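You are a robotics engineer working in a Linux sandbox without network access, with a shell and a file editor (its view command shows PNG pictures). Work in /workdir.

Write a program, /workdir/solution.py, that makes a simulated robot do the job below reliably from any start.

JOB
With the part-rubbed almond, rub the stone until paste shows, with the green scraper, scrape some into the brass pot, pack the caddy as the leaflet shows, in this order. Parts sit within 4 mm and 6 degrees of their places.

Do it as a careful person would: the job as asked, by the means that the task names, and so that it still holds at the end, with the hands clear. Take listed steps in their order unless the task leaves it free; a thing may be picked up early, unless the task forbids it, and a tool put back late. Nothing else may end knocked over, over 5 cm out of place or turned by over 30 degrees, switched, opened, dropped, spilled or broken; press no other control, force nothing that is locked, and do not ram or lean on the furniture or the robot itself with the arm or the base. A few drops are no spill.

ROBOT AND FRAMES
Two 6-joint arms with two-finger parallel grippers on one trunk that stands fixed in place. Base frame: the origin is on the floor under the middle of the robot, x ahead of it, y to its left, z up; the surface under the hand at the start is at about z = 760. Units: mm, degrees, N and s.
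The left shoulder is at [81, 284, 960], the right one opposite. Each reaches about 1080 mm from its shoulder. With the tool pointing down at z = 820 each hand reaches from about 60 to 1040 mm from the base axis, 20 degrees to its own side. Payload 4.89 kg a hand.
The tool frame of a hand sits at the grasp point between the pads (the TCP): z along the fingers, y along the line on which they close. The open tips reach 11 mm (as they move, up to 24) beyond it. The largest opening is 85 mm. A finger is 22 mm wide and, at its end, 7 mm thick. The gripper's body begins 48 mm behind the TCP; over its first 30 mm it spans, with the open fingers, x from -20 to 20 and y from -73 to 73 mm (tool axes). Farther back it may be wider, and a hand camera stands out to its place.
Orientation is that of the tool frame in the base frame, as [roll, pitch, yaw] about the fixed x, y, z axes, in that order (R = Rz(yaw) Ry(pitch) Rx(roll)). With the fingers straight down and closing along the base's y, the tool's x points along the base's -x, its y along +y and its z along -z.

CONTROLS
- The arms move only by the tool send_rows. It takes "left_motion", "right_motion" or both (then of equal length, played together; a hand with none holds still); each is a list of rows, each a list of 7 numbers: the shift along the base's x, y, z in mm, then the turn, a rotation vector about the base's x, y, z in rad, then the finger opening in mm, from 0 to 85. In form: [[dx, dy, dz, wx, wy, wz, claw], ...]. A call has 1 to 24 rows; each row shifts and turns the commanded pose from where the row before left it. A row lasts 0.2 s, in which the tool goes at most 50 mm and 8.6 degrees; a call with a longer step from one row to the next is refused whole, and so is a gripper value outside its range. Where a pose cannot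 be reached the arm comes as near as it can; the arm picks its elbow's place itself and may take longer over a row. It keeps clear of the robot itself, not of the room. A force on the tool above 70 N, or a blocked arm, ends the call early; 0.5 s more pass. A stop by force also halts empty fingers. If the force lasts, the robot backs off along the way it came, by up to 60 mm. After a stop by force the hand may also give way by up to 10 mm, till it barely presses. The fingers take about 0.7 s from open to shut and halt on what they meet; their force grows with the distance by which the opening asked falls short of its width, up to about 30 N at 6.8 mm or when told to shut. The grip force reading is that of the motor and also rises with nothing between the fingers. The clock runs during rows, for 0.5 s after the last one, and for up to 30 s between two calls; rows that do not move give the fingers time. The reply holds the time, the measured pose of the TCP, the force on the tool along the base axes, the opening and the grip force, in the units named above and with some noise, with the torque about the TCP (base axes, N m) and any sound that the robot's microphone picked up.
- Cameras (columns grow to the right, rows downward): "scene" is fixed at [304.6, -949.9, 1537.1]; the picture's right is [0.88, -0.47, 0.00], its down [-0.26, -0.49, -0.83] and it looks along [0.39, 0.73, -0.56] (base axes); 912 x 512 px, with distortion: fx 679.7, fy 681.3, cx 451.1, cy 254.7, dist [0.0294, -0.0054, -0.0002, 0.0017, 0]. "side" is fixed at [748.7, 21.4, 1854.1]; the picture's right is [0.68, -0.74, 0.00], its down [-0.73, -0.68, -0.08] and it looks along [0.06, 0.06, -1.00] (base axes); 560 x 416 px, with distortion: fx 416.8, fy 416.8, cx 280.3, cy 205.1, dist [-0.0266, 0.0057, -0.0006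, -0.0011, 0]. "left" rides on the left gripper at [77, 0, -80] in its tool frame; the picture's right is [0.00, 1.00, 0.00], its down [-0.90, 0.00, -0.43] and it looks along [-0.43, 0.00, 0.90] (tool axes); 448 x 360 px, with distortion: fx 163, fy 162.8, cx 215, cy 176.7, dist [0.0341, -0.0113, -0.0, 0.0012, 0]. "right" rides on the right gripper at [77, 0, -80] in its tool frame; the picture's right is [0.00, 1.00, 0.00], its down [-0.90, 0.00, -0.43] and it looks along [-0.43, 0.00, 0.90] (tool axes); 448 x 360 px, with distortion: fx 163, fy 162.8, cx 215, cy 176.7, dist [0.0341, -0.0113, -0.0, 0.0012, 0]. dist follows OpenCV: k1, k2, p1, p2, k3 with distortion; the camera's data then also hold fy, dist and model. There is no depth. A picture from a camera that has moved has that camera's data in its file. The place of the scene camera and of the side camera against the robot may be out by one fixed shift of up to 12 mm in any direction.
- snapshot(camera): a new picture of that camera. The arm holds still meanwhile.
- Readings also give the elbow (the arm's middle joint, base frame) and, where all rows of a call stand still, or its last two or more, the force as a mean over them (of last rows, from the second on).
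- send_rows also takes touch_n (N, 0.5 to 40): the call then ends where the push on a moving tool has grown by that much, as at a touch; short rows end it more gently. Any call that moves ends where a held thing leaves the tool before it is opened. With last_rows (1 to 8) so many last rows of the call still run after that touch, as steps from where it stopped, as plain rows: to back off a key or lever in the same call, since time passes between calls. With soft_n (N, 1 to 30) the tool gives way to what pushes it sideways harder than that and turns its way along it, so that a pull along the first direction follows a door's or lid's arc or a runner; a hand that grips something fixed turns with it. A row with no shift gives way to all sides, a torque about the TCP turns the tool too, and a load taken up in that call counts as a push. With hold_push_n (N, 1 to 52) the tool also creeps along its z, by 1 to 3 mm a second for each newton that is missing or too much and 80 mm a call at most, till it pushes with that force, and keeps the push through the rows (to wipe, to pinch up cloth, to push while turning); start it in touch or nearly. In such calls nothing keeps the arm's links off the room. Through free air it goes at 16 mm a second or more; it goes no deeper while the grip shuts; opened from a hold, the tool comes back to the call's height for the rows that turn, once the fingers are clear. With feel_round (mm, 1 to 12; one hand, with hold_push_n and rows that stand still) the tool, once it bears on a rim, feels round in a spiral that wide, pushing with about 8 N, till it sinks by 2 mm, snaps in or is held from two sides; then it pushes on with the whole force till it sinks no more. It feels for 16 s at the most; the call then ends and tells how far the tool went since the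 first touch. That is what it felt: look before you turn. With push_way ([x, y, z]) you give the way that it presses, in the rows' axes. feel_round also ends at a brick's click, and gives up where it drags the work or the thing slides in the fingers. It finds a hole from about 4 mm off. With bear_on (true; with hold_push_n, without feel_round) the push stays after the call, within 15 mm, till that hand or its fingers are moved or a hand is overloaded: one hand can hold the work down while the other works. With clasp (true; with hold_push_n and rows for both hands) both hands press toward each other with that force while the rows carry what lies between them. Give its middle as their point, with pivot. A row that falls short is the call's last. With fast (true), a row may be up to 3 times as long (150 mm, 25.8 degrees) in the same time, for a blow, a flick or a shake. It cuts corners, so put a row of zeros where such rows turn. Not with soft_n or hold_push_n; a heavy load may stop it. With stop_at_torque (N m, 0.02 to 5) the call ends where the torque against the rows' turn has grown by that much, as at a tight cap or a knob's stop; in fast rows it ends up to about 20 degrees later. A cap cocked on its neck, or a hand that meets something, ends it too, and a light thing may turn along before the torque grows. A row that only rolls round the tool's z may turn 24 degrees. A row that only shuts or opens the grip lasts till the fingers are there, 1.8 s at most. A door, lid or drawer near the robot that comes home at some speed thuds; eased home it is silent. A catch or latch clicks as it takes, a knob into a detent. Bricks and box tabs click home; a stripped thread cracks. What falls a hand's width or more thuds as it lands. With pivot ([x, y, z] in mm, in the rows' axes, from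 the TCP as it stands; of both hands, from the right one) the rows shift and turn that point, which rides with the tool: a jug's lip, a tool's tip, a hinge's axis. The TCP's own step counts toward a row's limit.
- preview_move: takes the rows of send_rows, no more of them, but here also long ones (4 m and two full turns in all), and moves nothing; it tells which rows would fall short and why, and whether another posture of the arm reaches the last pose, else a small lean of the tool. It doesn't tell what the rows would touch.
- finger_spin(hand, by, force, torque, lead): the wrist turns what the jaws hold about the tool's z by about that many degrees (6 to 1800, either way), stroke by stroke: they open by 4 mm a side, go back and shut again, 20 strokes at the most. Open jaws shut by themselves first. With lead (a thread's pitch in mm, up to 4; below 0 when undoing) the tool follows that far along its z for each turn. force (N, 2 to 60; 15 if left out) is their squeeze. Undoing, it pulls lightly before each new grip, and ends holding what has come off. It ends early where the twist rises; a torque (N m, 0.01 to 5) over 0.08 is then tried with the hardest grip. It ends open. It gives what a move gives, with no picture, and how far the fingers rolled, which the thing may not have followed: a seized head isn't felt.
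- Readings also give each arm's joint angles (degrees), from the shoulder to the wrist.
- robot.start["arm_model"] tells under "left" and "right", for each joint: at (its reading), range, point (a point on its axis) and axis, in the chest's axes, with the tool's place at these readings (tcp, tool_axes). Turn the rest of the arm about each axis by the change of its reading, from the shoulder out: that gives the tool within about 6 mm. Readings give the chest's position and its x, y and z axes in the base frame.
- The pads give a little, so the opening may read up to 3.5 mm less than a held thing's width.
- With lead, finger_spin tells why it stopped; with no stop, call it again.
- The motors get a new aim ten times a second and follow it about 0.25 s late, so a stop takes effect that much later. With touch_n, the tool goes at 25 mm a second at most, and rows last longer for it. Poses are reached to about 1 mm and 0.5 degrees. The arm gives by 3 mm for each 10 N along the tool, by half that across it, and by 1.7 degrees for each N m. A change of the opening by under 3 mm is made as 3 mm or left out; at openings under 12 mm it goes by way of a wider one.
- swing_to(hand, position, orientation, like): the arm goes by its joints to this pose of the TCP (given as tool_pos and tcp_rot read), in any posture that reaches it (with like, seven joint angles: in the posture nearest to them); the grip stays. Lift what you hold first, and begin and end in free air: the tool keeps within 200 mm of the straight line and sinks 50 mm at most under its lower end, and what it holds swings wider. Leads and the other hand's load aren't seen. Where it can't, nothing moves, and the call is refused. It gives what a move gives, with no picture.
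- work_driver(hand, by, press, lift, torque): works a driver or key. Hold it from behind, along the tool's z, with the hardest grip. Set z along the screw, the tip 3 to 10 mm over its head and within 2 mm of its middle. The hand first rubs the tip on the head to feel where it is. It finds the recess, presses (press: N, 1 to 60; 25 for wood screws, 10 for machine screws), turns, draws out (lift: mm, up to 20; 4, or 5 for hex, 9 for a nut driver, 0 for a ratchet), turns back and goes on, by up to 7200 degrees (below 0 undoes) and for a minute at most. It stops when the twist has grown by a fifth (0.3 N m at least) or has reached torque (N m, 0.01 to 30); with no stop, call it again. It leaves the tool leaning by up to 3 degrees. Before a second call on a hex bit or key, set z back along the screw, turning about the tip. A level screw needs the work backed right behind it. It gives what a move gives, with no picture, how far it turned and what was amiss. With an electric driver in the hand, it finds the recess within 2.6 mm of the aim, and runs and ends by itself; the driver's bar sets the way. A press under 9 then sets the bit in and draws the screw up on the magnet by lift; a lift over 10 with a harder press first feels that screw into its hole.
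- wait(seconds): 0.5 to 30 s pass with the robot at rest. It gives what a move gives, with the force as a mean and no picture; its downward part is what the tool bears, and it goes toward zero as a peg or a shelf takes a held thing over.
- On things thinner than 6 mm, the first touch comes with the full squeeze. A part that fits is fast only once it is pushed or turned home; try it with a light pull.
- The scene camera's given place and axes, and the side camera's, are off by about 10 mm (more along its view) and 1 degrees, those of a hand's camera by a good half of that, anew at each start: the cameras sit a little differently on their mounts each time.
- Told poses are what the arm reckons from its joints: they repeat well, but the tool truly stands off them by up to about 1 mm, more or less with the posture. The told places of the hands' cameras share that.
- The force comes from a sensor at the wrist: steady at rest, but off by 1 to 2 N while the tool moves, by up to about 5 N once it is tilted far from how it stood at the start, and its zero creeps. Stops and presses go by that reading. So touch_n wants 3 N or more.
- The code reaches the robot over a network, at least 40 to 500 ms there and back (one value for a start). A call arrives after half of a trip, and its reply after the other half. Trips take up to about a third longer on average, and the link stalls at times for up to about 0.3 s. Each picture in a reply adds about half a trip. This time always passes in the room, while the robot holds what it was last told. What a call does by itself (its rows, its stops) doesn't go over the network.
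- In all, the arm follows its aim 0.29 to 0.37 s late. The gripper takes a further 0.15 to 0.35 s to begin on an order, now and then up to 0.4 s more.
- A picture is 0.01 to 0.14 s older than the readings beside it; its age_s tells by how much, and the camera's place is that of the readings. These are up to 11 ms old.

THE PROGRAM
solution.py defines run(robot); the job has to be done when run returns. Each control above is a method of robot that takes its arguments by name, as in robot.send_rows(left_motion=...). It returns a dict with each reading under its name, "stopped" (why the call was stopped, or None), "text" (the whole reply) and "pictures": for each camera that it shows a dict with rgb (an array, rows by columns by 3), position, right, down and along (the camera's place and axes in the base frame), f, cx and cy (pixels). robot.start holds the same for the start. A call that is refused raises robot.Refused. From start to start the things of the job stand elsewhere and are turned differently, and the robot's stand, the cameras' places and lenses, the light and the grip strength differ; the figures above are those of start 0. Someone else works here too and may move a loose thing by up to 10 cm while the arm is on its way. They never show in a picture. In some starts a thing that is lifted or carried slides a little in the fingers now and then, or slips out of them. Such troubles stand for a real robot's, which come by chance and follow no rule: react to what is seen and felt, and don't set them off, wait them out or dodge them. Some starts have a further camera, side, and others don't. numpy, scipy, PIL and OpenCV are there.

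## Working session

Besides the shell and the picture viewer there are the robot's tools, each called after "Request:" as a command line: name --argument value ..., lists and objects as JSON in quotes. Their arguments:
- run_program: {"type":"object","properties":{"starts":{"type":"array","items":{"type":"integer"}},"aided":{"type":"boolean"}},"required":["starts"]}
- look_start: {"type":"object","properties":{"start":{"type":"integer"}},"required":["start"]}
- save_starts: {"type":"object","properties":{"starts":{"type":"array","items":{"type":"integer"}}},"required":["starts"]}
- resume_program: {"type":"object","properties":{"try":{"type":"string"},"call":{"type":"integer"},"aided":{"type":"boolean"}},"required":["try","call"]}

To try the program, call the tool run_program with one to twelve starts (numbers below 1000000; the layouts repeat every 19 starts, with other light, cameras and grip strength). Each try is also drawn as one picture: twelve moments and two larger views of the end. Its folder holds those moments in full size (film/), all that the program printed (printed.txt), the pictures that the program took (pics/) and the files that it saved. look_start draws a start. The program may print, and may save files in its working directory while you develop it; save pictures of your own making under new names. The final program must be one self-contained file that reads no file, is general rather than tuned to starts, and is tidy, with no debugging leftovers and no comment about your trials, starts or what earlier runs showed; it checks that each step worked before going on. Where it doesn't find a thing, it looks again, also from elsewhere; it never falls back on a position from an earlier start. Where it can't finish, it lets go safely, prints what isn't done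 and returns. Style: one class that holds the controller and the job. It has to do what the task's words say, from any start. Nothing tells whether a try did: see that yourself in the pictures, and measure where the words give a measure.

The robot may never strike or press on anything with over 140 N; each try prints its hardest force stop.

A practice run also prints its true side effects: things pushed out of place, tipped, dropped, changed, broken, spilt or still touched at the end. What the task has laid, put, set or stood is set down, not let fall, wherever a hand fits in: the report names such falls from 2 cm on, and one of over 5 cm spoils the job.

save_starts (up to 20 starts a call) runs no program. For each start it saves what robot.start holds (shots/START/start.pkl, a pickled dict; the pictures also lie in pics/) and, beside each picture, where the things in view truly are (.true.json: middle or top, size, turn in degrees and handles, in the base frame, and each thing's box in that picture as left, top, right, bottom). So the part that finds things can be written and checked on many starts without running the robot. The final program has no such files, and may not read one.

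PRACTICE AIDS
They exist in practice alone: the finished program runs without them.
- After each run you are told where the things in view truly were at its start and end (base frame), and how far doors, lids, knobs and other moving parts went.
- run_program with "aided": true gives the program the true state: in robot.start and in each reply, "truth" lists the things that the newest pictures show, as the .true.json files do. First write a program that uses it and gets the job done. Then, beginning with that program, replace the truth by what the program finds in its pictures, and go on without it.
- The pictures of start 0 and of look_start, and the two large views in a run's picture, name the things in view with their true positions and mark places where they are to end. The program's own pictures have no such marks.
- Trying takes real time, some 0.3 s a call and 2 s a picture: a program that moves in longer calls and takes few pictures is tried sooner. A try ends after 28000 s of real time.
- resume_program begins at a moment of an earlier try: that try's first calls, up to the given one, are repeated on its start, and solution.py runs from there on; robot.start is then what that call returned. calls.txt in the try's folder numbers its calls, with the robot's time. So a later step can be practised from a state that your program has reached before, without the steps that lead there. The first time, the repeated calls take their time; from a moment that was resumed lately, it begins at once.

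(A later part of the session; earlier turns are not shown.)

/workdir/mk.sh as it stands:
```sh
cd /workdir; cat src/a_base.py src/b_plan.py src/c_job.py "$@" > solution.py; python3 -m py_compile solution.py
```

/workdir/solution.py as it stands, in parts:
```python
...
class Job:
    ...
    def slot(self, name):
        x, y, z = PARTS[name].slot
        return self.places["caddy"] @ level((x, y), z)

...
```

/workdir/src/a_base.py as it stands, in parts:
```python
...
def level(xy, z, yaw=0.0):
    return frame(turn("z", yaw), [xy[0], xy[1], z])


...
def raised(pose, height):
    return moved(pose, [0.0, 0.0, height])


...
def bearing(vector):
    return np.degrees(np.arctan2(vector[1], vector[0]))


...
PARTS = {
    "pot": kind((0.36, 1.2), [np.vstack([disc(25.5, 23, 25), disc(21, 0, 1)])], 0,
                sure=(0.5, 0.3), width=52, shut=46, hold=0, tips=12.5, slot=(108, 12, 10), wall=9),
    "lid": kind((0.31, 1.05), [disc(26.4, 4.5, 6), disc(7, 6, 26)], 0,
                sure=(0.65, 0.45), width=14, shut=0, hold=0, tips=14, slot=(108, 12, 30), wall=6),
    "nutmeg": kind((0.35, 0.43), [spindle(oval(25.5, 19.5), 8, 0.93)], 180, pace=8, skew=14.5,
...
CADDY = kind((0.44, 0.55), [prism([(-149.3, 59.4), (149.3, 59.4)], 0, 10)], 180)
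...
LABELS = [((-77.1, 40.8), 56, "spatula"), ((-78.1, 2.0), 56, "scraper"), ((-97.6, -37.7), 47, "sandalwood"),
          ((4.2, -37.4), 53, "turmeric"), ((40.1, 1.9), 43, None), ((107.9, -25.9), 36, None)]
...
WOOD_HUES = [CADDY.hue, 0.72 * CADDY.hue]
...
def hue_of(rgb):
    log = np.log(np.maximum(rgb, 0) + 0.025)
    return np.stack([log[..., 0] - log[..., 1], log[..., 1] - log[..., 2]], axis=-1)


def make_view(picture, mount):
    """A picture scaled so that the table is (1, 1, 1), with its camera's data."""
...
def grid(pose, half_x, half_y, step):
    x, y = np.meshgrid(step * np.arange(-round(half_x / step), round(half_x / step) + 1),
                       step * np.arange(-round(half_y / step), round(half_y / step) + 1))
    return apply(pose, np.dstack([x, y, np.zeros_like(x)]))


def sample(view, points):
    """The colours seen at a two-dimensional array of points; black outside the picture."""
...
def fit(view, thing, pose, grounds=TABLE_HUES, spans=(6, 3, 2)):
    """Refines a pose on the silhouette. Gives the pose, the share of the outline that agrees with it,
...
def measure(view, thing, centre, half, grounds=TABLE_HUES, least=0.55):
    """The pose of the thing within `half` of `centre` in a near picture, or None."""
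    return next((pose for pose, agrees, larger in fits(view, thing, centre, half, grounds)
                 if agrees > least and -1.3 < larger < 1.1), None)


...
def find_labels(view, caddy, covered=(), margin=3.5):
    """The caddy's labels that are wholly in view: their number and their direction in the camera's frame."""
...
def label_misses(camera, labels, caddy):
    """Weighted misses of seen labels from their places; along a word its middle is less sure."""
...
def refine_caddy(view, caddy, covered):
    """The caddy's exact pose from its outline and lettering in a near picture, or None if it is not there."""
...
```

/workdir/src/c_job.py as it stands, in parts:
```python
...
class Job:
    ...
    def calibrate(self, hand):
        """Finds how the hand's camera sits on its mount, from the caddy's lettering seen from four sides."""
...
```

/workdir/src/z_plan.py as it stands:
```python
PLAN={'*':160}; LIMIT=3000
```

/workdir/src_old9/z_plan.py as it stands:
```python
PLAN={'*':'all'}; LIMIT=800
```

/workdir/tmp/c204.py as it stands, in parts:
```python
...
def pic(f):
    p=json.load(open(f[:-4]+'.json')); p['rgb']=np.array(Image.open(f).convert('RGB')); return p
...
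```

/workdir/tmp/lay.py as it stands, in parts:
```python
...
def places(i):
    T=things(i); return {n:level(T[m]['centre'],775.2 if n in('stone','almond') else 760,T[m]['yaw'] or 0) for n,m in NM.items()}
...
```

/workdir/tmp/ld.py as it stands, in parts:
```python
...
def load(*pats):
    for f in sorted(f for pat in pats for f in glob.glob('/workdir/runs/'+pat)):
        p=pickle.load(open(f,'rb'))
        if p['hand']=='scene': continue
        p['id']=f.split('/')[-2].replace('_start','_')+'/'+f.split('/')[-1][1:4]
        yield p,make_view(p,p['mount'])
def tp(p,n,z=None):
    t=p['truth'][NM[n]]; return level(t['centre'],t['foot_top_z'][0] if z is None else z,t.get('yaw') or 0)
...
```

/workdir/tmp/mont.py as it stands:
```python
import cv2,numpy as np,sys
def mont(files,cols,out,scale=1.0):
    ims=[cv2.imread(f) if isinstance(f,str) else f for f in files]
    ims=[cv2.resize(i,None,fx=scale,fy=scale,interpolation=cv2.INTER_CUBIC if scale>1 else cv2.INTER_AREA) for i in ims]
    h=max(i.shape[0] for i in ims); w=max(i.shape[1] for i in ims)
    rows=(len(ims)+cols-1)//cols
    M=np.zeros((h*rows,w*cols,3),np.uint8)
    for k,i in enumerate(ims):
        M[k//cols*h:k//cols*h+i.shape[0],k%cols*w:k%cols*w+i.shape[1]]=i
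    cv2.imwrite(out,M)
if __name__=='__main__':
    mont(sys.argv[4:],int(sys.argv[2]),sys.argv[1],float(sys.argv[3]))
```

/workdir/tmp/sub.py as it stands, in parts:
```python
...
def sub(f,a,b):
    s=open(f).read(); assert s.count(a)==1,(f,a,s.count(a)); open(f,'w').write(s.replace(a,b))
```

```bash
cd /workdir; sed -n 330,570p src/a_base.py; cat tmp/c204.py | head -30; cat tmp/ld.py; ls runs/075_start2013/pics | grep png | tail -8
```

```text
    share = (hue_of(rgb) - ground) @ (hue - ground) / np.sum((hue - ground) ** 2)
    clipped = ndimage.uniform_filter1d(np.clip(share, 0, 1), 7, axis=1)
    at = 12 + (clipped[:, 6:-18] - clipped[:, 18:-6]).argmax(axis=1)
    lines, window = np.arange(len(points))[:, None], at[:, None] + np.arange(-12, 13)
    share, rgb = share[lines, window], rgb[lines, window]
    inner, outer = share[:, :6].mean(axis=1), share[:, -6:].mean(axis=1)
    filled = np.clip((share - outer[:, None]) / np.maximum(inner - outer, 0.1)[:, None], 0.15, 0.85)
    offsets = steps[at] + 0.25 * ((filled - 0.5) / 0.7).sum(axis=1)
    clear = (inner - outer > 0.45) & (inner > 0.55) & (rgb[:, -6:].max(axis=2).min(axis=1) > 0.22)
    clear &= np.linalg.norm(hue_of(rgb[:, -4:].mean(axis=1)) - ground, axis=1) < 0.1 + 0.12 * np.linalg.norm(hue)
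    return np.where(clear, offsets, np.nan)


def fit(view, thing, pose, grounds=TABLE_HUES, spans=(6, 3, 2)):
    """Refines a pose on the silhouette. Gives the pose, the share of the outline that agrees with it,
    and by how much the silhouette is larger than it should be."""
    for span in spans:
        points, normals = outline(view.pose[:3, 3], thing, pose)
        offsets = np.full(len(points), np.nan)
        for ground in grounds:
            offsets = np.where(np.isnan(offsets), edge_offsets(view, points, normals, thing.hue, ground, span), offsets)
        seen = np.isfinite(offsets)
        if seen.sum() < 8:
            return pose, 0.0, 0.0
        arms, normals, offsets = points[seen] - pose[:3, 3], normals[seen], offsets[seen]
        axes = turn("z", bearing(pose[:, 0]))
        slopes = np.c_[normals @ axes[:, :2], np.cross(arms, normals)[:, 2] / thing.radius, np.ones(len(arms))]
        stiffness = np.diag([0.02, 0.02, 0.02 if thing.period else 1e6, 0.02])
        weights = np.ones(len(arms))
        for scale in (2.0, 1.5, 1.0, 0.7, 0.5, 0.5):
            weighted = slopes.T * weights
            change = np.linalg.solve(weighted @ slopes + stiffness, weighted @ offsets)
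            misses = offsets - slopes @ change
            weights = 1 / (1 + (misses / scale) ** 2)
        pose = frame(turn("z", np.degrees(change[2] / thing.radius)) @ pose[:3, :3],
                     pose[:3, 3] + axes[:, :2] @ change[:2])
    return pose, np.sum(np.abs(misses) < 1.0) / len(seen), change[3]


def fits(view, thing, centre, half, grounds, lifts=(0,)):
    """What `fit` gives for each patch within `half` of `centre`, best first."""
    patches = spot(view, thing, centre, half + thing.radius, half + thing.radius, 1 if thing.radius < 20 else 2)
    found = [fit(view, thing, rough @ level((0, 0), lift, flip), grounds)
             for rough, flip, lift in product(patches, (0, 180) if thing.period == 360 else (0,), lifts)]
    return sorted(found, key=lambda each: -each[1])


def measure(view, thing, centre, half, grounds=TABLE_HUES, least=0.55):
    """The pose of the thing within `half` of `centre` in a near picture, or None."""
    return next((pose for pose, agrees, larger in fits(view, thing, centre, half, grounds)
                 if agrees > least and -1.3 < larger < 1.1), None)


def measure_fallen(view, part, centre, taken):
    """The pose of a part that may lie or lean on something, but not at a place that is taken; or None."""
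    smallest = -1.3 if part.period else -2.2    # a round part that leans looks smaller
    for pose, agrees, larger in fits(view, part, centre, 90, TABLE_HUES + WOOD_HUES + STONE_HUES, (0, 6)):
        if agrees > part.sure[1] and smallest < larger < 1.1 and all(apart(pose, place) > 12 for place in taken):
            return pose
    return None


def find_labels(view, caddy, covered=(), margin=3.5):
    """The caddy's labels that are wholly in view: their number and their direction in the camera's frame."""
    found = []
    for number, (middle, length, cover) in enumerate(LABELS):
        place, whole = caddy @ level(middle, BOARD_Z - TABLE_Z), cover not in covered
        for extra in (margin, margin, margin, 3.5, 3.5):
            points = grid(place, length / 2 + extra, 4.5 + extra, 0.5)
            rgb = sample(view, points) + 0.01
            wood = ndimage.binary_fill_holes((rgb[..., 0] > 1.28 * rgb[..., 2]) & (rgb[..., 0] > 1.05 * rgb[..., 1]))
            pale = rgb[..., 2] / rgb[..., 0]
            ink = np.clip(pale - np.percentile(pale, 30) - 0.025, 0, None) * wood
            whole = whole and ink.mean() > 0.01
            if whole:
                place = frame(place[:3, :3], np.tensordot(ink, points, 2) / ink.sum())
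        if whole and wood.mean() > 0.99 and ink.mean() > 0.03:
            found.append((number, apply(np.linalg.inv(view.pose), place[:3, 3])))
    return found


def label_misses(camera, labels, caddy):
    """Weighted misses of seen labels from their places; along a word its middle is less sure."""
    misses = []
    for number, ray in labels:
        seen = apply(np.linalg.inv(caddy), along_ray(camera[:3, 3], apply(camera, ray), BOARD_Z))
        misses += list((seen[:2] - LABELS[number][0]) / [1.5 if LABELS[number][2] == "turmeric" else 0.6, 0.25])
    return misses


def find_caddy(view, centre, half_x, half_y, covered=()):
    """The caddy's pose from its outline, turned so that its lettering fits; None if it is not in view."""
    for rough in spot(view, CADDY, centre, half_x, half_y, 5):
        pose, agrees, _ = fit(view, CADDY, rough, spans=(12, 8, 8))
        ink = []
        for turned in (pose, pose @ level((0, 0), 0, 180)):
            patches = [sample(view, grid(turned @ level(middle, 10), length / 2, 7, 1)) + 0.01
                       for middle, length, cover in LABELS if cover not in covered]
            pale = np.concatenate([(rgb[..., 2] / rgb[..., 0]).ravel() for rgb in patches])
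            ink.append((np.mean(np.clip(pale - 0.38, 0, 0.2) * (pale < 0.72)), turned))
        if agrees > 0.15 and max(ink[0][0], ink[1][0]) > 0.012:
            return max(ink, key=lambda pair: pair[0])[1]
    return None


def refine_caddy(view, caddy, covered):
    """The caddy's exact pose from its outline and lettering in a near picture, or None if it is not there."""
    edged, agrees, _ = fit(view, CADDY, caddy, spans=(8, 3, 2))
    labels = find_labels(view, edged, covered, 7)
    if agrees < 0.2 or not labels:
        return None

    def misses(change):
        return np.r_[label_misses(view.pose, labels, edged @ level(change[:2], 0, change[2])),
                     change / [2.0, 0.6, 0.15]]

    solved = least_squares(misses, np.zeros(3), loss="soft_l1")
    return edged @ level(solved.x[:2], 0, solved.x[2]) if np.median(np.abs(solved.fun)) < 2 else None


def stone_like(rgb):
    hue = hue_of(rgb)
    return (hue[..., 1] > 0.11) & (hue[..., 0] > -0.08) & (rgb[..., 1] > 0.42)


def find_stone(view, centre, half_x, half_y):
    """The middle of the pale stone with its olive patch in the dark plate, or None."""
    step = 3
    points = grid(level(centre[:2, 3], STONE_Z), half_x, half_y, step)
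    rgb = sample(view, points)
    hue = hue_of(rgb)
    olive = (hue[..., 1] > 0.32) & (hue[..., 1] < 0.8) & (np.abs(hue[..., 0] - 0.13) < 0.09)
    dark = (rgb[..., 1] > 0) & (rgb[..., 1] < 0.55) & (np.linalg.norm(hue, axis=2) < 0.35)
    radius = np.linalg.norm(grid(np.eye(4), 90, 90, step), axis=2)
    shares = [cv2.filter2D(np.float32(mask), -1, np.float32(zone / zone.sum()), borderType=cv2.BORDER_CONSTANT)
              for mask, zone in ((stone_like(rgb) | olive, radius < 54), (dark, (radius > 66) & (radius < 82)),
                                 (olive, radius < 54))]
    score = shares[0] * shares[1] * np.clip(shares[2] / 0.12, 0, 1)
    if score.max() < 0.3:
        return None
    return level(points[np.unravel_index(score.argmax(), score.shape)], STONE_Z)


def refine_stone(view, stone):
    """The stone's exact middle, and the points of its edge that are in view, counted from that middle."""
    rays, runs = np.array([way(angle) for angle in range(0, 360, 5)]), np.arange(35.0, 80.0)
    middle = stone[:3, 3].copy()
    for _ in range(2):
        rgb = sample(view, middle + rays[:, None] * runs[:, None])
        green = hue_of(rgb)[..., 0] < -0.25
        ends = (~stone_like(rgb) & (hue_of(rgb)[..., 1] < 0.25) | green).argmax(axis=1)
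        hidden = green[np.arange(len(rays)), np.minimum(ends + 3, len(runs) - 1)]
        edge = (middle + rays * runs[ends][:, None])[(ends > 0) & ~hidden, :2]
        if len(edge) < 25:
            return None, None
        middle[:2] = least_squares(lambda centre: np.linalg.norm(edge - centre, axis=1) - 60, middle[:2],
                                   loss="cauchy", f_scale=3).x
    return level(middle, STONE_Z), edge - middle[:2]


def stone_creep(first, last, stone):
    """How far the stone has moved between two pictures from about the same place."""
    before, after = (refine_stone(view, stone)[0] for view in (first, last))
    return 0.0 if before is None or after is None else apart(before, after)


def free_shifts(view, stone):
    """Shifts toward the robot by which the stone's plate can slide over bare table."""
    points = grid(level(stone[:2, 3], TABLE_Z), 240, 240, 2)
    plate = np.linalg.norm(points - points[120, 120], axis=2) < 108
    bare = ndimage.median_filter(is_table(sample(view, points)) | plate, 3)
    room, shifts = 2 * ndimage.distance_transform_edt(bare), []
    for angle in range(110, 251, 10):
        runs = np.outer(np.arange(32, 133, 4), way(angle))
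        columns, rows, _ = np.int32(120.5 + runs / 2).T
        shifts += list(runs[np.logical_and.accumulate(room[rows, columns] > 93)][::-5])
    return shifts


def room_for_caddy(view, caddy, shift):
    """Whether the table is bare where the caddy would come to stand."""
    points = grid(moved(caddy, shift), 156, 66, 2)
    new = (np.abs(apply(np.linalg.inv(caddy), points))[..., :2] > (166, 68)).any(axis=2)
    return is_table(sample(view, points))[new].mean() > 0.99


def roomier(view, part, pose):
    """A pose within 25 mm at which the part has more bare table round it."""
    rim = outline(view.pose[:3, 3], part, pose)[0]
    points = grid(level(pose[:2, 3], rim[0, 2]), 130, 130, 2)
    rgb, own = sample(view, points), cv2.convexHull(np.float32(rim[:, :2]))
    busy = ~is_table(rgb) | (ndimage.gaussian_gradient_magnitude(rgb[..., 1], 1) > 0.05)
    others = np.reshape([point for point in points[ndimage.binary_opening(busy)]
                         if cv2.pointPolygonTest(own, tuple(point[:2]), True) < -10], (-1, 3))

    def crowding(shift):
        return np.exp(-cdist(others, rim + shift).min(axis=1) / 10).sum() + 0.05 * np.linalg.norm(shift)

    return moved(pose, min((run * way(angle) for run in (0, 12, 25) for angle in range(0, 360, 30)), key=crowding))


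def lies_in_hand(view, scraper):
    """Whether the held scraper's handle ends where it should; it does not once it has tipped in the fingers."""
    green = hue_of(sample(view, grid(scraper @ level((-60, 0), 13), 24, 2, 1)))[..., 0] < -0.3
    return 0.1 < green.mean() < 0.85


def blade_offset(view, scraper):
    """How far to the left of its handle the lying scraper's blade appears."""
    greens = [np.clip(-hue_of(sample(view, grid(scraper @ level((x, 0), 7), 7, 18, 0.5)))[..., 0] - 0.1, 1e-6, 0.4)
              for x in (-5, 28)]
    handle, blade = (0.5 * ndimage.center_of_mass(green)[0] for green in greens)
    return blade - handle


def paste_on_blade(view, scraper):
    hue = hue_of(sample(view, grid(scraper @ level((53, 0), 2), 4, 7, 1)))
    return np.mean((hue[..., 0] > -0.25) & (hue[..., 1] > 0.1)) > 0.04


def paste_in_pot(view, pot):
    """The width of the grey dab on the pot's floor."""
    points = grid(raised(pot, 5), 16, 16, 0.5)
    grey = (hue_of(sample(view, points))[..., 1] < 0.55) & (np.linalg.norm(points - points[32, 32], axis=2) < 16)
    return np.sqrt(grey.sum() / np.pi)


def sits(view, name, caddy):
    """Whether a picture from above shows the part in its place in the caddy."""
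    part = PARTS[name]
    slot = caddy @ level(part.slot[:2], part.slot[2])
    if name == "nutmeg":    # nearly as brown as the wood, but greyer and more shaded
        body = sample(view, grid(raised(slot, 12), 6, 5, 1))
        wood = sample(view, grid(caddy @ level((3, 25), 10), 10, 15, 1))
        shades = sample(view, grid(raised(slot, 12), 8, 12, 1))[..., 0]
        greyer = (hue_of(wood.mean(axis=(0, 1))) - hue_of(body.mean(axis=(0, 1))))[0]
        return greyer > 0.025 and shades.std() > 0.24 * shades.mean()
    if name == "lid" and paste_in_pot(view, raised(slot, -20)) > 8:
        return False
    pose, agrees, _ = fit(view, part, slot, WOOD_HUES, (4, 2))
    return agrees > 0.36 and apart(pose, slot) < 4 and abs(wrap(bearing(pose[:, 0]) - bearing(slot[:, 0]))) < 5
import sys,json,glob; sys.path.insert(0,'/workdir'); sys.path.insert(0,'/workdir/tmp')
from solution import *
from PIL import Image
from mont import mont
np.set_printoptions(precision=2,suppress=True,linewidth=200)
def pic(f):
    p=json.load(open(f[:-4]+'.json')); p['rgb']=np.array(Image.open(f).convert('RGB')); return p
if __name__=='__main__':
    fs=sorted(glob.glob('runs/064_start204/pics/*.png'))[4:13]
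    ims=[cv2.imread(f) for f in fs]
    cv2.imwrite('tmp/m204.png',np.vstack([np.hstack(ims[i:i+3]) for i in (0,3,6)]))
import sys,pickle,glob; sys.path.insert(0,'/workdir'); sys.path.insert(0,'/workdir/tmp')
from solution import *
from mont import mont
def load(*pats):
    for f in sorted(f for pat in pats for f in glob.glob('/workdir/runs/'+pat)):
        p=pickle.load(open(f,'rb'))
        if p['hand']=='scene': continue
        p['id']=f.split('/')[-2].replace('_start','_')+'/'+f.split('/')[-1][1:4]
        yield p,make_view(p,p['mount'])
def tp(p,n,z=None):
    t=p['truth'][NM[n]]; return level(t['centre'],t['foot_top_z'][0] if z is None else z,t.get('yaw') or 0)
def rect(v,P,hx,hy,st): return np.clip(sample(v,grid(P,hx,hy,st))*[155,172,200],0,255).astype(np.uint8)[::-1,:,::-1].copy()
353_right.png
355_right.png
364_right.png
366_right.png
368_right.png
374_right.png
376_right.png
404_right.png
```

```bash
cd /workdir; cat > tmp/s2013.py <<'E'
from c204 import *
fs=sorted(glob.glob('runs/075_start2013/pics/*.png'))[-6:]
ims=[cv2.resize(cv2.imread(f),None,fx=1.4,fy=1.4,interpolation=cv2.INTER_CUBIC) for f in fs]
for im,f in zip(ims,fs): cv2.putText(im,f[-13:],(4,16),0,0.5,(0,0,255),1)
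cv2.imwrite('tmp/m2013.png',np.vstack([np.hstack(ims[i:i+3]) for i in (0,3)]))
E
cd /workdir; PYTHONPATH=tmp python3 tmp/s2013.py; cat src/z_dbg.py; cat src/b_plan.py | head -60
```

```text
import pickle as _pk
NM={'pot':'brass pot','lid':'pot lid','nutmeg':'nutmeg','turmeric':'turmeric root','sandalwood':'sandalwood stick','scraper':'green scraper','spatula':'face-pack spatula','caddy':'teak caddy','stone':'rubbing stone','almond':'part-rubbed almond'}
np.set_printoptions(precision=1,suppress=True,linewidth=200)
_log=open('log.txt','w')
def LOG(*a): print(*a,file=_log,flush=True)
class Spy:
    def __init__(s,r):
        s.r=r; s.start=r.start; s.Refused=r.Refused; s.T={}; s.n=0; s.clock=0; s.note(r.start)
    def note(s,r):
        tr=r.get('truth'); s.clock=r.get('clock',s.clock)
        if tr:
            for t in (tr['things'] if isinstance(tr,dict) else tr): s.T[t['name']]=t
        return r
    def send_rows(s,**k):
        s.n+=1; r=s.note(s.r.send_rows(**k))
        odd=[x for x in r if 'reach' in x]
        if odd or (r['stopped'] and 'as much as' not in r['stopped']): LOG('  !!',s.n,odd,r['stopped'])
        if getattr(s,'verbose',0):
            h='left' if 'left_motion' in k else 'right'; LOG('    ',s.n,r[h+'_tool_pos'],r[h+'_wrist_force'],r[h+'_finger_gap'],r[h+'_gripper_force'],'touch' if r['stopped'] else '')
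        return r
    def snapshot(s,camera):
        import sys
        s.n+=1; r=s.note(s.r.snapshot(camera=camera)); j=s.job
        names=[]; f=sys._getframe(2)
        while f: names.append(f.f_code.co_name); f=f.f_back
        tag=[n for n in names if n not in('look','near','search','w','<listcomp>','guesses','snap','_still','still_there')][0]
        p=dict(r['pictures'][camera]); p.update(truth=dict(s.T),mount=j.mount.get(camera),places=dict(j.places),held=j.held.get(camera),packed=list(j.packed),tool=j.pose(camera) if camera in SIDE else None,hand=camera)
        _pk.dump(p,open(f'v{s.n:03d}_{tag}.pkl','wb'))
        return r
def _wrap(name):
    f=getattr(Job,name)
    def w(s,*a,**k):
        R=s.robot; v=getattr(R,'verbose',0)
        if name in('rub','fill_pot','pack','scrape','wipe_into_pot','set_down','steady','pick','slide_stone','retrieve','make_room','turn_scraper'): LOG(f'[{R.n} t{R.clock:.0f}]',name,[x for x in a if isinstance(x,(str,tuple))])
        if name in('rub','fill_pot','pack'): _pk.dump({x:y for x,y in s.__dict__.items() if x not in('robot','readings','wide_views','view')},open(f's{R.n:03d}.pkl','wb'))
        if name in('rub_bout','scrape','wipe_into_pot','lower','slide_stone','take','feel_stone','press'): R.verbose=1
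        def rel(n,P,t=None):
            t=R.T.get(NM[n]); 
            if t is None or P is None: return 'n/a'
            return f"{n} off {apply(np.linalg.inv(P),t['centre'])[:2]} yaw {wrap(t['yaw']-bearing(P[:,0])):.1f} foot {t['foot_top_z'][0]-P[2,3]:.1f} tilt {t['tilt']}"
        if name in('lower','scrape','wipe_into_pot'): n,g=s.held[a[0]]; LOG('  in hand',rel(n,s.pose(a[0])@np.linalg.inv(g)))
        try: r=f(s,*a,**k)
        except RuntimeError as e:
            if name in('rub','fill_pot','pack','survey'): LOG('  FAIL',R.n,e)
            raise
        finally: R.verbose=v
        if name=='search': LOG('  found',R.n,rel(a[0],r), rel('almond',s.places['almond']) if a[0]=='stone' else '')
        if name=='see_almond': LOG('  ',rel('almond',s.places['almond']),r[:2],'left',s.rubs_left)
        if name=='calibrate': LOG('  mount',a[0],s.mount[a[0]],rel('caddy',s.places['caddy']))
        if name=='see_slot': LOG('  ',R.n,rel('caddy',s.places['caddy']))
        if name=='plan_rubbing' and r: LOG('  plan',r.hand,r.lean,'%.0f %.0f'%(r.heading,r.worth),s.places['stone'][:2,3])
        if name in('check','take'): LOG('  ',name,r)
        if name=='lower': LOG('  high %.1f'%r)
        if name=='pack' and 'teak caddy' in R.T:
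            c=R.T['teak caddy']; x,y,z=PARTS[a[0]].slot; LOG('  PACKED',rel(a[0],level(c['centre'],760,c['yaw'])@level((x,y),z)))
        return r
    setattr(Job,name,w)
for _n in 'survey rub fill_pot pack scrape wipe_into_pot set_down steady pick search see_almond calibrate see_slot lower rub_bout slide_stone plan_rubbing take retrieve check make_room feel_stone press turn_scraper'.split(): _wrap(_n)
_st=Job.still_there
def _still(s,hand,thing,*a):
    ok=_st(s,hand,thing,*a)
    if not ok: LOG('   still False',[n for n in PARTS if PARTS[n] is thing] or 'caddy')
    return ok
Job.still_there=_still
def _wf(name):
    f=globals()[name]
    def w(*a): r=f(*a); LOG('  ',name,r); return r
    globals()[name]=w
for _n in('paste_in_pot','paste_on_blade','sits'): _wf(_n)
CADS={0: [707.0, 11.0], 1: [758.0, -52.0], 2: [608.0, -102.0], 3: [659.0, -120.0], 4: [613.0, -37.0], 5: [628.0, -182.0], 6: [604.0, -221.0], 7: [655.0, -200.0], 8: [676.0, -18.0], 9: [686.0, -113.0], 10: [616.0, -126.0], 11: [603.0, -62.0], 12: [561.0, -224.0], 13: [643.0, -166.0], 14: [675.0, -73.0], 15: [673.0, -91.0], 16: [709.0, -25.0], 17: [582.0, -246.0], 18: [720.0, -129.0]}
def run(robot):
    spy=Spy(robot); spy.job=job=Job(spy)
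    if 'teak caddy' not in spy.T: return job.run()
    lay=min(CADS,key=lambda i:np.linalg.norm(np.array(CADS[i])-spy.T['teak caddy']['centre'][:2])); mode=PLAN.get(lay,PLAN.get('*')); LOG('layout',lay,mode)
    global RUBS,LEAST_DAB,GOOD_DAB,LEAST_RUBS
    if mode=='all': return job.run()
    if callable(mode): job.attempt("survey",job.survey); return mode(job,spy)
    if mode!='pack': RUBS=job.rubs_left=abs(mode); LEAST_DAB,GOOD_DAB,LEAST_RUBS=4,6,2
    if mode!='pack' and mode<0: return job.run()
    steps=[job.survey]
    if mode=='pack': steps+=[lambda n=n:job.pack(n) for n in PARTS]
    else: job.rubs_left=mode; steps+=[job.rub,job.fill_pot,job.return_stone]
    fails=0
    for st in steps:
        for _ in range(4):
            if spy.clock>LIMIT: break
            try: st(); break
            except (RuntimeError,robot.Refused) as e:
                print('trouble',spy.n,e); job.clear_hands()
    job.clear_hands()


# ------------------------------------------------------------------ plans

NEST_GAP = 8.6          # the almond wedges between fingertips this far apart
HOLD_GAP = 13.0
RUB_FORCE = 4.5
RUB_SWING = 15.0
RUBS, LEAST_RUBS = 40, 10       # of four strokes to and fro each
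LEAST_DAB, GOOD_DAB = 10.0, 18.0
FINGERTIP = (11.0, 0.0, 24.3)
BLADE_EDGE = (60.0, 0.0, 0.0)
CADDY_SHIFT = np.array([-42.0, 0.0, 0.0])
WORK_AREA = level((760, -80), TABLE_Z)
LOOKOUTS = (600, -250), (600, 200), (760, -150), (740, 350), (480, -550), (450, 450), (720, -600), (450, -50)


def best(options):
    """The rest of the option whose first item is the greatest, or None."""
    return max(options, key=lambda option: option[0])[1:] if options else None


def stretch(hand, poses):
    return max(np.linalg.norm(arm_plane(hand, pose)[2]) for pose in poses)


def plan_grip(name, pose, goal=None, hands=tuple(SIDE), headings=(0, 180)):
    """The hand and grip, as upright and easy as can be, that reach a part and its goal; or None."""
    part, options = PARTS[name], []
    ends = [pose] if goal is None else [pose, goal if part.period else frame(pose[:3, :3], goal[:3, 3])]
    for lean in (0, 8, -8, 16, -16, 24, -24):
        tips = (part.hold, 0, part.tips + 11 * abs(np.sin(np.radians(lean))))
        for hand in hands:
            for heading in headings if part.period else range(0, 360, 15):
                grip = tool_pose(tips, heading + part.skew, lean, (0, 0, tip_length(part.width)))
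                poses = [raised(end @ grip, height) for end in ends for height in (0, 70)]
                if reaches(hand, *poses):
                    twist = max(abs(heading_and_tilt(hand, each)[0]) for each in poses)
                    options.append((-stretch(hand, poses) - 0.5 * twist - 40 * abs(lean), hand, grip))
    return best(options)


def plan_scraper_grip(pose):
    """The scraper is held with its blade under the camera, by the hand on the pot's side if that reaches it."""
    hand = "right" if plan_grip("scraper", pose, None, ("right",)) else "left"
    return plan_grip("scraper", pose, None, (hand,), (180,))


def press_pose(stone, edge, place, side):
    """The pose that sets the fingertips near the stone's edge at the bearing `place`, the hand leaning to `side`."""
    near = edge[np.abs(wrap(bearing(edge.T) - place)) < 15]
    radius = np.linalg.norm(near, axis=1).min() if len(near) > 2 else 50
    return tool_pose(stone[:3, 3] + (min(radius, 59) - 11) * way(place), side + 180, 44, FINGERTIP)


def plan_hold(hand, stone, edge, obstacles):
    """The room that is left, and the pose in which this hand holds the stone down farthest from the obstacles.
    Spare room is spent on holding nearer the middle, where the plate turns less easily."""
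    options = []
    for place in SIDE[hand] * np.arange(70, 191, 10):Traceback (most recent call last):
  File "/workdir/tmp/s2013.py", line 1, in <module>
    from c204 import *
  File "/workdir/tmp/c204.py", line 2, in <module>
    from solution import *
  File "/workdir/solution.py", line 9, in <module>
    import cv2
ModuleNotFoundError: No module named 'cv2'
```

View /workdir/tmp/m2013.png

```text
The path /workdir/tmp/m2013.png does not exist. Please provide a valid path.
```

```bash
cd /workdir; echo $PYTHONPATH; python3 tmp/s2013.py; ls tmp/m2013.png
```

```text
tmp/m2013.png
```

View /workdir/tmp/m2013.png

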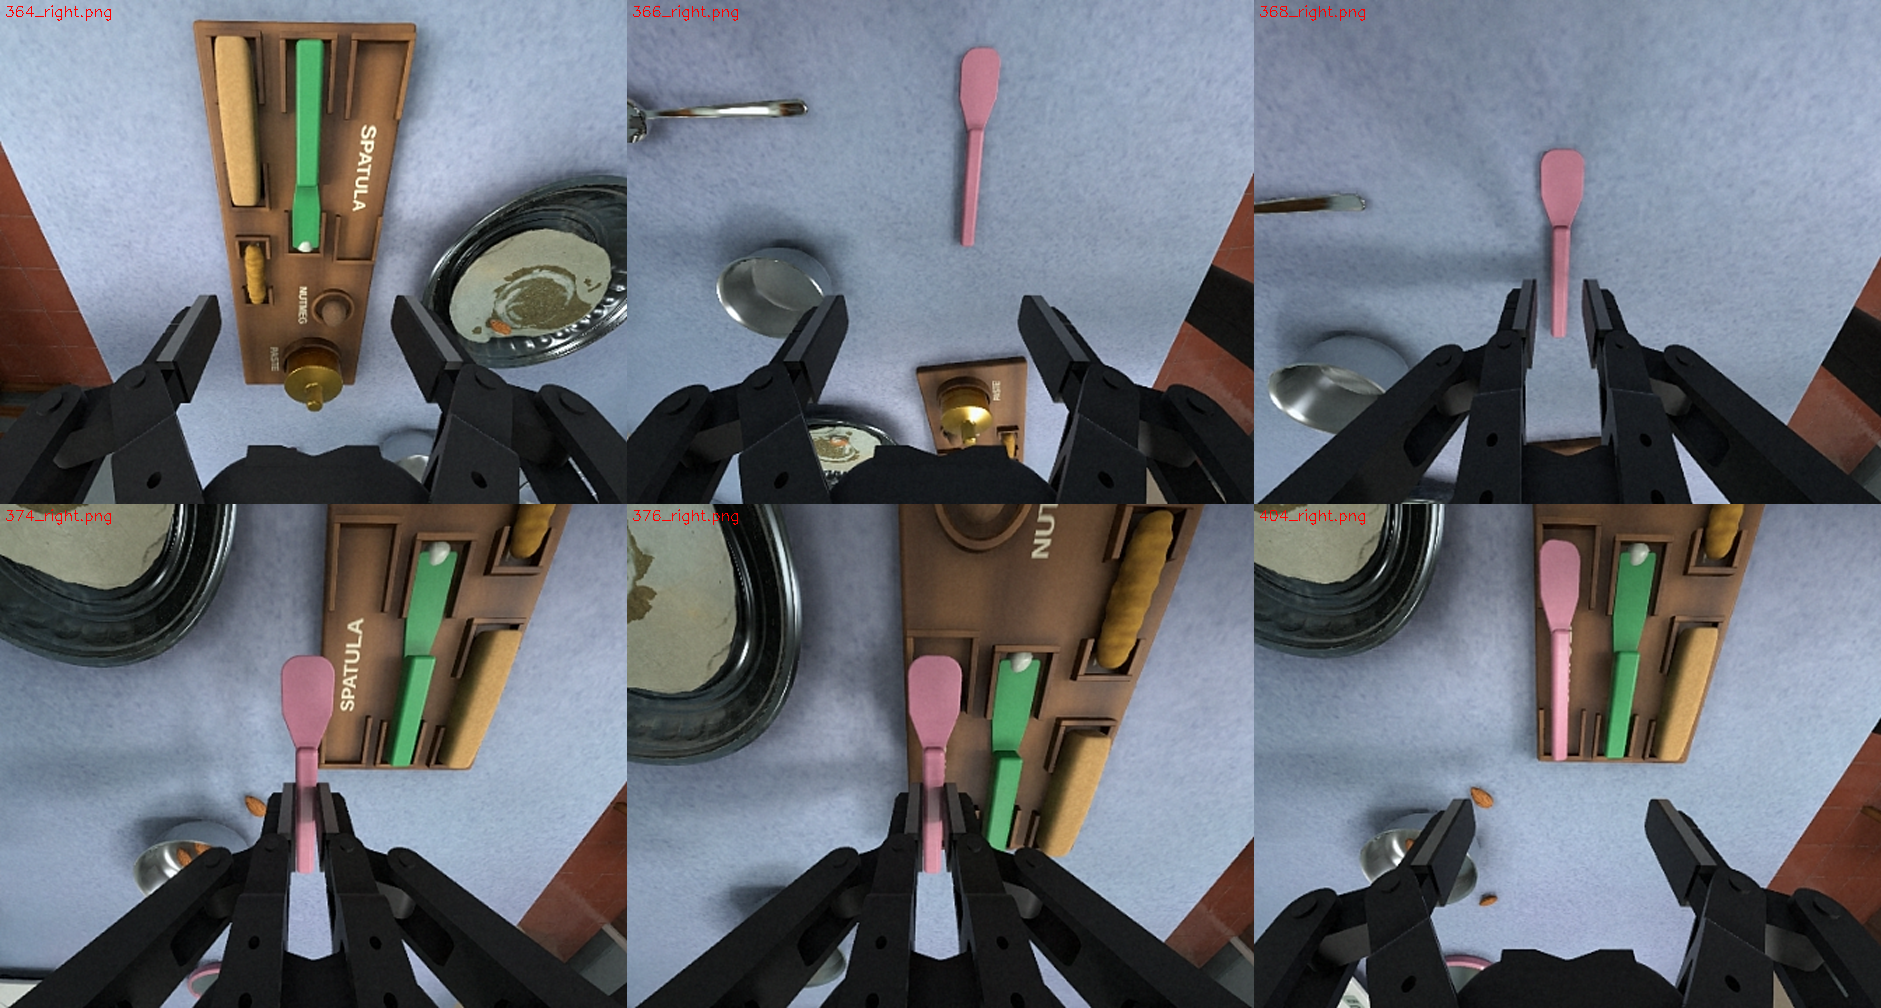

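Request:
save_starts --starts '[2013]'

```text
shots/2013: start.pkl, pics/000_scene.true.json, pics/000_right.true.json, pics/000_left.true.json, pics/000_side.true.json
```

```bash
cd /workdir; ls runs/075_start2013/pics | grep png | head -20 | tr '\n' ' '; cat runs/075_start2013/pics/374_right.json; ls shots/2013 shots/2013/pics
```

```text
000_left.png 000_right.png 000_scene.png 000_side.png 004_right.png 008_left.png 010_left.png 013_left.png 015_left.png 019_right.png 022_right.png 024_right.png 027_right.png 031_right.png 039_right.png 066_right.png 091_right.png 124_right.png 156_right.png 163_right.png {"position": [787.3, -67.9, 925.5], "right": [-0.9989, -0.048, 0.0021], "down": [-0.0423, 0.8994, 0.4351], "along": [-0.0228, 0.4346, -0.9004], "f": 163.0, "cx": 215.0, "cy": 176.7, "fy": 162.8, "dist": [0.0341, -0.0113, -0.0, 0.0012, 0], "model": "radial", "age_s": 0.024}shots/2013:
pics
start.pkl

shots/2013/pics:
000_left.json
000_left.png
000_left.true.json
000_right.json
000_right.png
000_right.true.json
000_scene.json
000_scene.png
000_scene.true.json
000_side.json
000_side.png
000_side.true.json
```

```bash
cd /workdir; cat > tmp/s2013.py <<'E'
from c204 import *
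D='runs/075_start2013/pics/'
T={t['name']:t for f in glob.glob('shots/2013/pics/*.true.json') for t in (lambda j:j['things'] if isinstance(j,dict) else j)(json.load(open(f)))}
for n in ('teak caddy','face-pack spatula'): print(T[n])
c=T['teak caddy']; C=level(c['centre'],760,c['yaw'])
class J(Job):
    def __init__(s,fs): s.fs=list(fs); s.mount={'right':np.zeros(6)}; s.places={'caddy':C}; s.setbacks=0; s.packed=[]
    def look(s,*a): return make_view(pic(D+s.fs.pop(0)+'_right.png'),np.zeros(6))
j=J(['019','022','024','027']); j.calibrate('right'); m=j.mount['right']
def rel(P,Q): R=np.linalg.inv(Q)@P; return np.r_[R[:2,3],bearing(R[:,0])]
print('mount',m,rel(j.places['caddy'],C))
V=lambda n: make_view(pic(D+n+'_right.png'),m)
s=T['face-pack spatula']; S=level(s['centre'],760,s['yaw'])
p=measure(V('366'),PARTS['spatula'],S,110); print('spatula',rel(p,S))
print('368',rel(fit(V('368'),PARTS['spatula'],S)[0],S))
cov=list(PARTS)[:-1]
for n in ('374','376','404'):
    v=V(n); e,a,_=fit(v,CADDY,C,spans=(8,3,2)); L=find_labels(v,e,cov,7)
    r=refine_caddy(v,C,cov)
    print(n,'edged',rel(e,C),a,[l[0] for l in L],np.array(label_misses(v.pose,L,C)),None if r is None else rel(r,C))
sl=C@level((-75,41),10)
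for dz in (0,3,6):
    r=fit(V('404'),PARTS['spatula'],raised(sl,dz),WOOD_HUES,(4,2)); print(dz,rel(r[0],sl),r[1:])
E
python3 tmp/s2013.py
```

```text
{'name': 'teak caddy', 'centre': [720.0, -130.0, 769.0], 'size': [300.0, 120.0, 19.0], 'yaw': -87.0, 'tilt': 0, 'foot_top_z': [760.0, 779.0], 'box': [55, 180, 178, 223]}
{'name': 'face-pack spatula', 'centre': [720.0, -485.0, 764.0], 'size': [126.0, 23.0, 8.0], 'yaw': -96.0, 'tilt': 0, 'foot_top_z': [760.0, 768.0], 'box': [-25, 199, 15, 208]}
mount [-2.58 -1.35  2.58 -0.28  0.2  -0.6 ] [0.56 0.48 0.01]
spatula [-0.34 -0.03  0.6 ]
368 [-0.63 -0.89  0.58]
374 edged [0.89 2.08 0.09] 0.3706293706293706 [0] [-6.67 15.4 ] [-3.8   3.8   0.05]
376 edged [-6.    1.51  0.07] 0.3680555555555556 [] [] None
404 edged [ 0.55  1.62 -0.13] 0.4755244755244755 [] [] None
0 [-2.74  3.67  1.77] (np.float64(0.83), np.float64(0.9982381560049816))
3 [-3.45  3.68  1.78] (np.float64(0.82), np.float64(0.829484061260571))
6 [-4.16  3.67  1.78] (np.float64(0.82), np.float64(0.661077857027815))
```

```bash
cd /workdir; cat >> tmp/s2013.py <<'E'
v=V('374'); e,a,_=fit(v,CADDY,C,spans=(8,3,2))
P=e@level(LABELS[0][0],10)
rgb=sample(v,grid(P,45,22,0.25))+0.01
wood=(rgb[...,0]>1.28*rgb[...,2])&(rgb[...,0]>1.05*rgb[...,1])
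h=hue_of(rgb)
im=np.clip(rgb*[155,172,200],0,255).astype(np.uint8)[...,::-1]
g=lambda a:np.dstack([np.uint8(np.clip(a,0,1)*255)]*3)
cv2.imwrite('tmp/m2013.png',cv2.resize(np.vstack([np.hstack([im,g(wood)]),np.hstack([g(h[...,0]/0.7),g(h[...,1]/0.7)])]),None,fx=1.5,fy=1.5))
E
python3 tmp/s2013.py >/dev/null; ls runs/*/v*_see_slot.pkl | cut -d_ -f1 | sort | uniq -c | tr '\n' ' '
```

```text
      7 runs/042      43 runs/044      74 runs/046      26 runs/047      64 runs/055       2 runs/058      84 runs/070 
```

View /workdir/tmp/m2013.png

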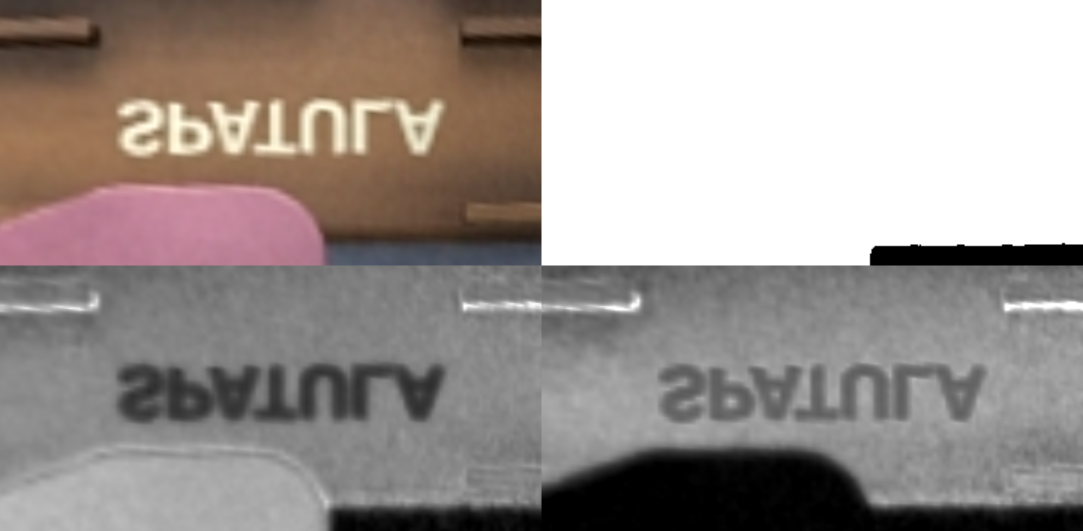

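```bash
cd /workdir; cp -r src src_old10; cp solution.py tmp/build_075.py; cat tmp/sub.py; cat > tmp/e76.py <<'E'
from sub import *
sub(A,"""            wood = ndimage.binary_fill_holes((rgb[..., 0] > 1.28 * rgb[..., 2]) & (rgb[..., 0] > 1.05 * rgb[..., 1]))
            pale = rgb[..., 2] / rgb[..., 0]
""","""            wood = ndimage.binary_fill_holes((red > 1.28 * blue) & (red > 1.05 * green) & (green > 1.15 * blue))
            pale = blue / red
""")
sub(A,"""            rgb = sample(view, points) + 0.01
            wood =""","""            red, green, blue = np.moveaxis(sample(view, points) + 0.01, 2, 0)
            wood =""")
E
cd tmp; python3 e76.py; cd ..; sh mk.sh src/z_dbg.py src/z_plan.py
cat > tmp/t76.py <<'E'
from ld import *
import build_075 as old
np.set_printoptions(precision=2,suppress=True)
res={}
for p,v in load('*/v*_see_slot.pkl'):
    n=p['held'][0]; C=tp(p,'caddy',760); sl=level(PARTS[n].slot[:2],0); row=[]
    for f in (old.refine_caddy,refine_caddy):
        r=f(v,p['places']['caddy'],p['packed'])
        row.append([np.nan]*2 if r is None else (np.linalg.inv(C@sl)@r@sl)[:2,3])
    row.append((np.linalg.inv(C@sl)@p['places']['caddy']@sl)[:2,3])
    row=np.array(row); res.setdefault(n,[]).append(row)
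    if not np.allclose(row[0],row[1],atol=0.3): print(p['id'],n,row.ravel())
for n,r in res.items():
    r=np.array(r); print(n,len(r),'none',np.isnan(r[:,:,0]).sum(0),'mean',np.nanmedian(r,0).ravel(),'sd',np.nanstd(r[:,:2],0).ravel(),'max',np.nanmax(np.abs(r),0).ravel())
# labels in calibration pictures
k=np.zeros(2); d=[]
for p,v in load('*/v*_calibrate.pkl'):
    C=tp(p,'caddy',760); e=fit(v,CADDY,C,spans=(20,10,8))[0]
    a,b=dict(old.find_labels(v,e,[],10)),dict(find_labels(v,e,[],10)); k+=len(a),len(b)
    if len(a)!=len(b): print(p['id'],list(a),list(b))
    d+=[np.linalg.norm(a[i]-b[i]) for i in a if i in b]
print(k,np.percentile(d,[50,95,99,100]))
E
python3 tmp/t76.py; sh mk.sh
```

```text
A,B,C,D=['/workdir/src/'+x for x in('a_base.py','b_plan.py','c_job.py','z_dbg.py')]
def sub(f,a,b):
    s=open(f).read(); assert s.count(a)==1,(f,a,s.count(a)); open(f,'w').write(s.replace(a,b))
044_20/234 nutmeg [ 0.39 -0.34 -0.15 -0.34  0.24 -0.1 ]
044_20/307 spatula [ nan  nan  nan  nan 1.18 0.61]
046_39/705 pot [  nan   nan   nan   nan 65.69 32.36]
046_47/197 nutmeg [ 0.55 -0.87 -0.36 -0.67 -0.2   0.62]
070_397/461 spatula [-2.49  1.64 -0.68 -0.18  0.27  0.21]
pot 43 none [1 1 0] mean [0.05 0.21 0.05 0.21 0.07 0.44] sd [0.54 0.75 0.54 0.75] max [ 1.49  1.63  1.49  1.63 65.69 32.36]
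lid 41 none [0 0 0] mean [ 0.19 -0.04  0.19 -0.04  0.05  0.21] sd [0.55 0.83 0.55 0.83] max [1.33 2.33 1.33 2.33 1.49 1.63]
nutmeg 43 none [0 0 0] mean [ 0.02  0.01 -0.03  0.01  0.17 -0.06] sd [0.84 0.69 0.83 0.68] max [1.98 1.4  1.98 1.4  1.55 1.57]
turmeric 43 none [0 0 0] mean [ 0.01  0.15  0.01  0.15  0.13 -0.19] sd [0.9  0.62 0.9  0.62] max [2.46 1.62 2.46 1.62 2.45 1.63]
sandalwood 42 none [0 0 0] mean [-0.03  0.13 -0.03  0.13 -0.07  0.08] sd [0.68 0.7  0.68 0.7 ] max [2.36 1.8  2.36 1.8  2.46 1.6 ]
scraper 41 none [0 0 0] mean [ 0.17  0.19  0.17  0.19 -0.03  0.03] sd [1.61 0.62 1.61 0.62] max [9.26 2.05 9.26 2.05 1.3  1.71]
spatula 47 none [1 1 0] mean [0.23 0.12 0.23 0.11 0.36 0.03] sd [0.8  0.53 0.71 0.48] max [2.49 1.64 1.85 1.45 9.01 2.03]
047_53/014 [0, 1, 2, 3, 4] [0, 1, 2, 3, 4, 5]
[5766. 5767.] [ 0.    0.    0.01 15.57]
```

```bash
cd /workdir; sh mk.sh src/z_dbg.py src/z_plan.py; cat > tmp/t77.py <<'E'
from ld import *
np.set_printoptions(precision=2,suppress=True)
ims=[]
for p,v in load('*/v*_see_slot.pkl'):
    n=p['held'][0]; C=tp(p,'caddy',760); sl=level(PARTS[n].slot[:2],0)
    r=refine_caddy(v,p['places']['caddy'],p['packed'])
    e=np.array([9,9]) if r is None else (np.linalg.inv(C@sl)@r@sl)[:2,3]
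    if np.abs(e).max()>1.9:
        ed=fit(v,CADDY,p['places']['caddy'],spans=(8,3,2)); L=find_labels(v,ed[0],p['packed'],7)
        print(p['id'],n,e,'prior',(np.linalg.inv(C@sl)@p['places']['caddy']@sl)[:2,3],'edge',(np.linalg.inv(C@sl)@ed[0]@sl)[:2,3],'%.2f'%ed[1],[l[0] for l in L],np.array(label_misses(v.pose,L,C)))
        im=cv2.cvtColor(np.uint8(p['rgb']),cv2.COLOR_RGB2BGR); cv2.putText(im,p['id'],(4,16),0,0.5,(0,0,255),1); ims.append(im)
mont(ims,4,'tmp/m77.png',1.0)
E
python3 tmp/t77.py; sh mk.sh
```

```text
042_2/162 lid [1.33 2.33] prior [0.25 1.63] edge [0.44 2.28] 0.52 [3, 4, 5] [ 0.67  3.88  2.57  5.64  3.14 10.83]
044_20/307 spatula [9 9] prior [1.18 0.61] edge [0.83 1.24] 0.44 [] []
044_25/182 nutmeg [-1.98  0.72] prior [-0.53  0.62] edge [-2.55  0.93] 0.49 [3, 4, 5] [-2.4   2.46 -1.71  2.64 -3.19  4.29]
046_39/705 pot [9 9] prior [65.69 32.36] edge [65.69 32.36] 0.00 [] []
046_40/168 turmeric [2.45 0.63] prior [1.04 0.21] edge [-1.02 -0.41] 0.43 [3, 4] [0.88 1.87 4.25 5.39]
046_40/173 turmeric [2.37 0.74] prior [2.45 0.63] edge [ 5.1  -0.32] 0.41 [3, 4] [0.32 2.39 3.64 5.34]
046_40/178 turmeric [2.46 0.72] prior [2.37 0.74] edge [-1.07 -0.29] 0.43 [3, 4] [0.62 2.19 4.34 5.81]
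047_43/376 sandalwood [2.36 0.03] prior [ 1.24 -0.48] edge [-0.34 -1.02] 0.38 [0, 1, 2] [ 3.99  1.81  4.75  0.95 -1.24 -2.3 ]
047_43/432 scraper [ 9.26 -0.24] prior [-0.14 -0.67] edge [0.72 0.06] 0.29 [1] [15.74 -1.16]
055_116/245 lid [1.02 2.08] prior [0.1  1.23] edge [-0.14  1.95] 0.51 [3, 4, 5] [ 0.25  3.5   1.44  4.35  3.68 10.97]
070_205/336 scraper [-0.21  2.05] prior [0.1  1.71] edge [-0.01  2.57] 0.41 [1] [-0.38  7.93]
```

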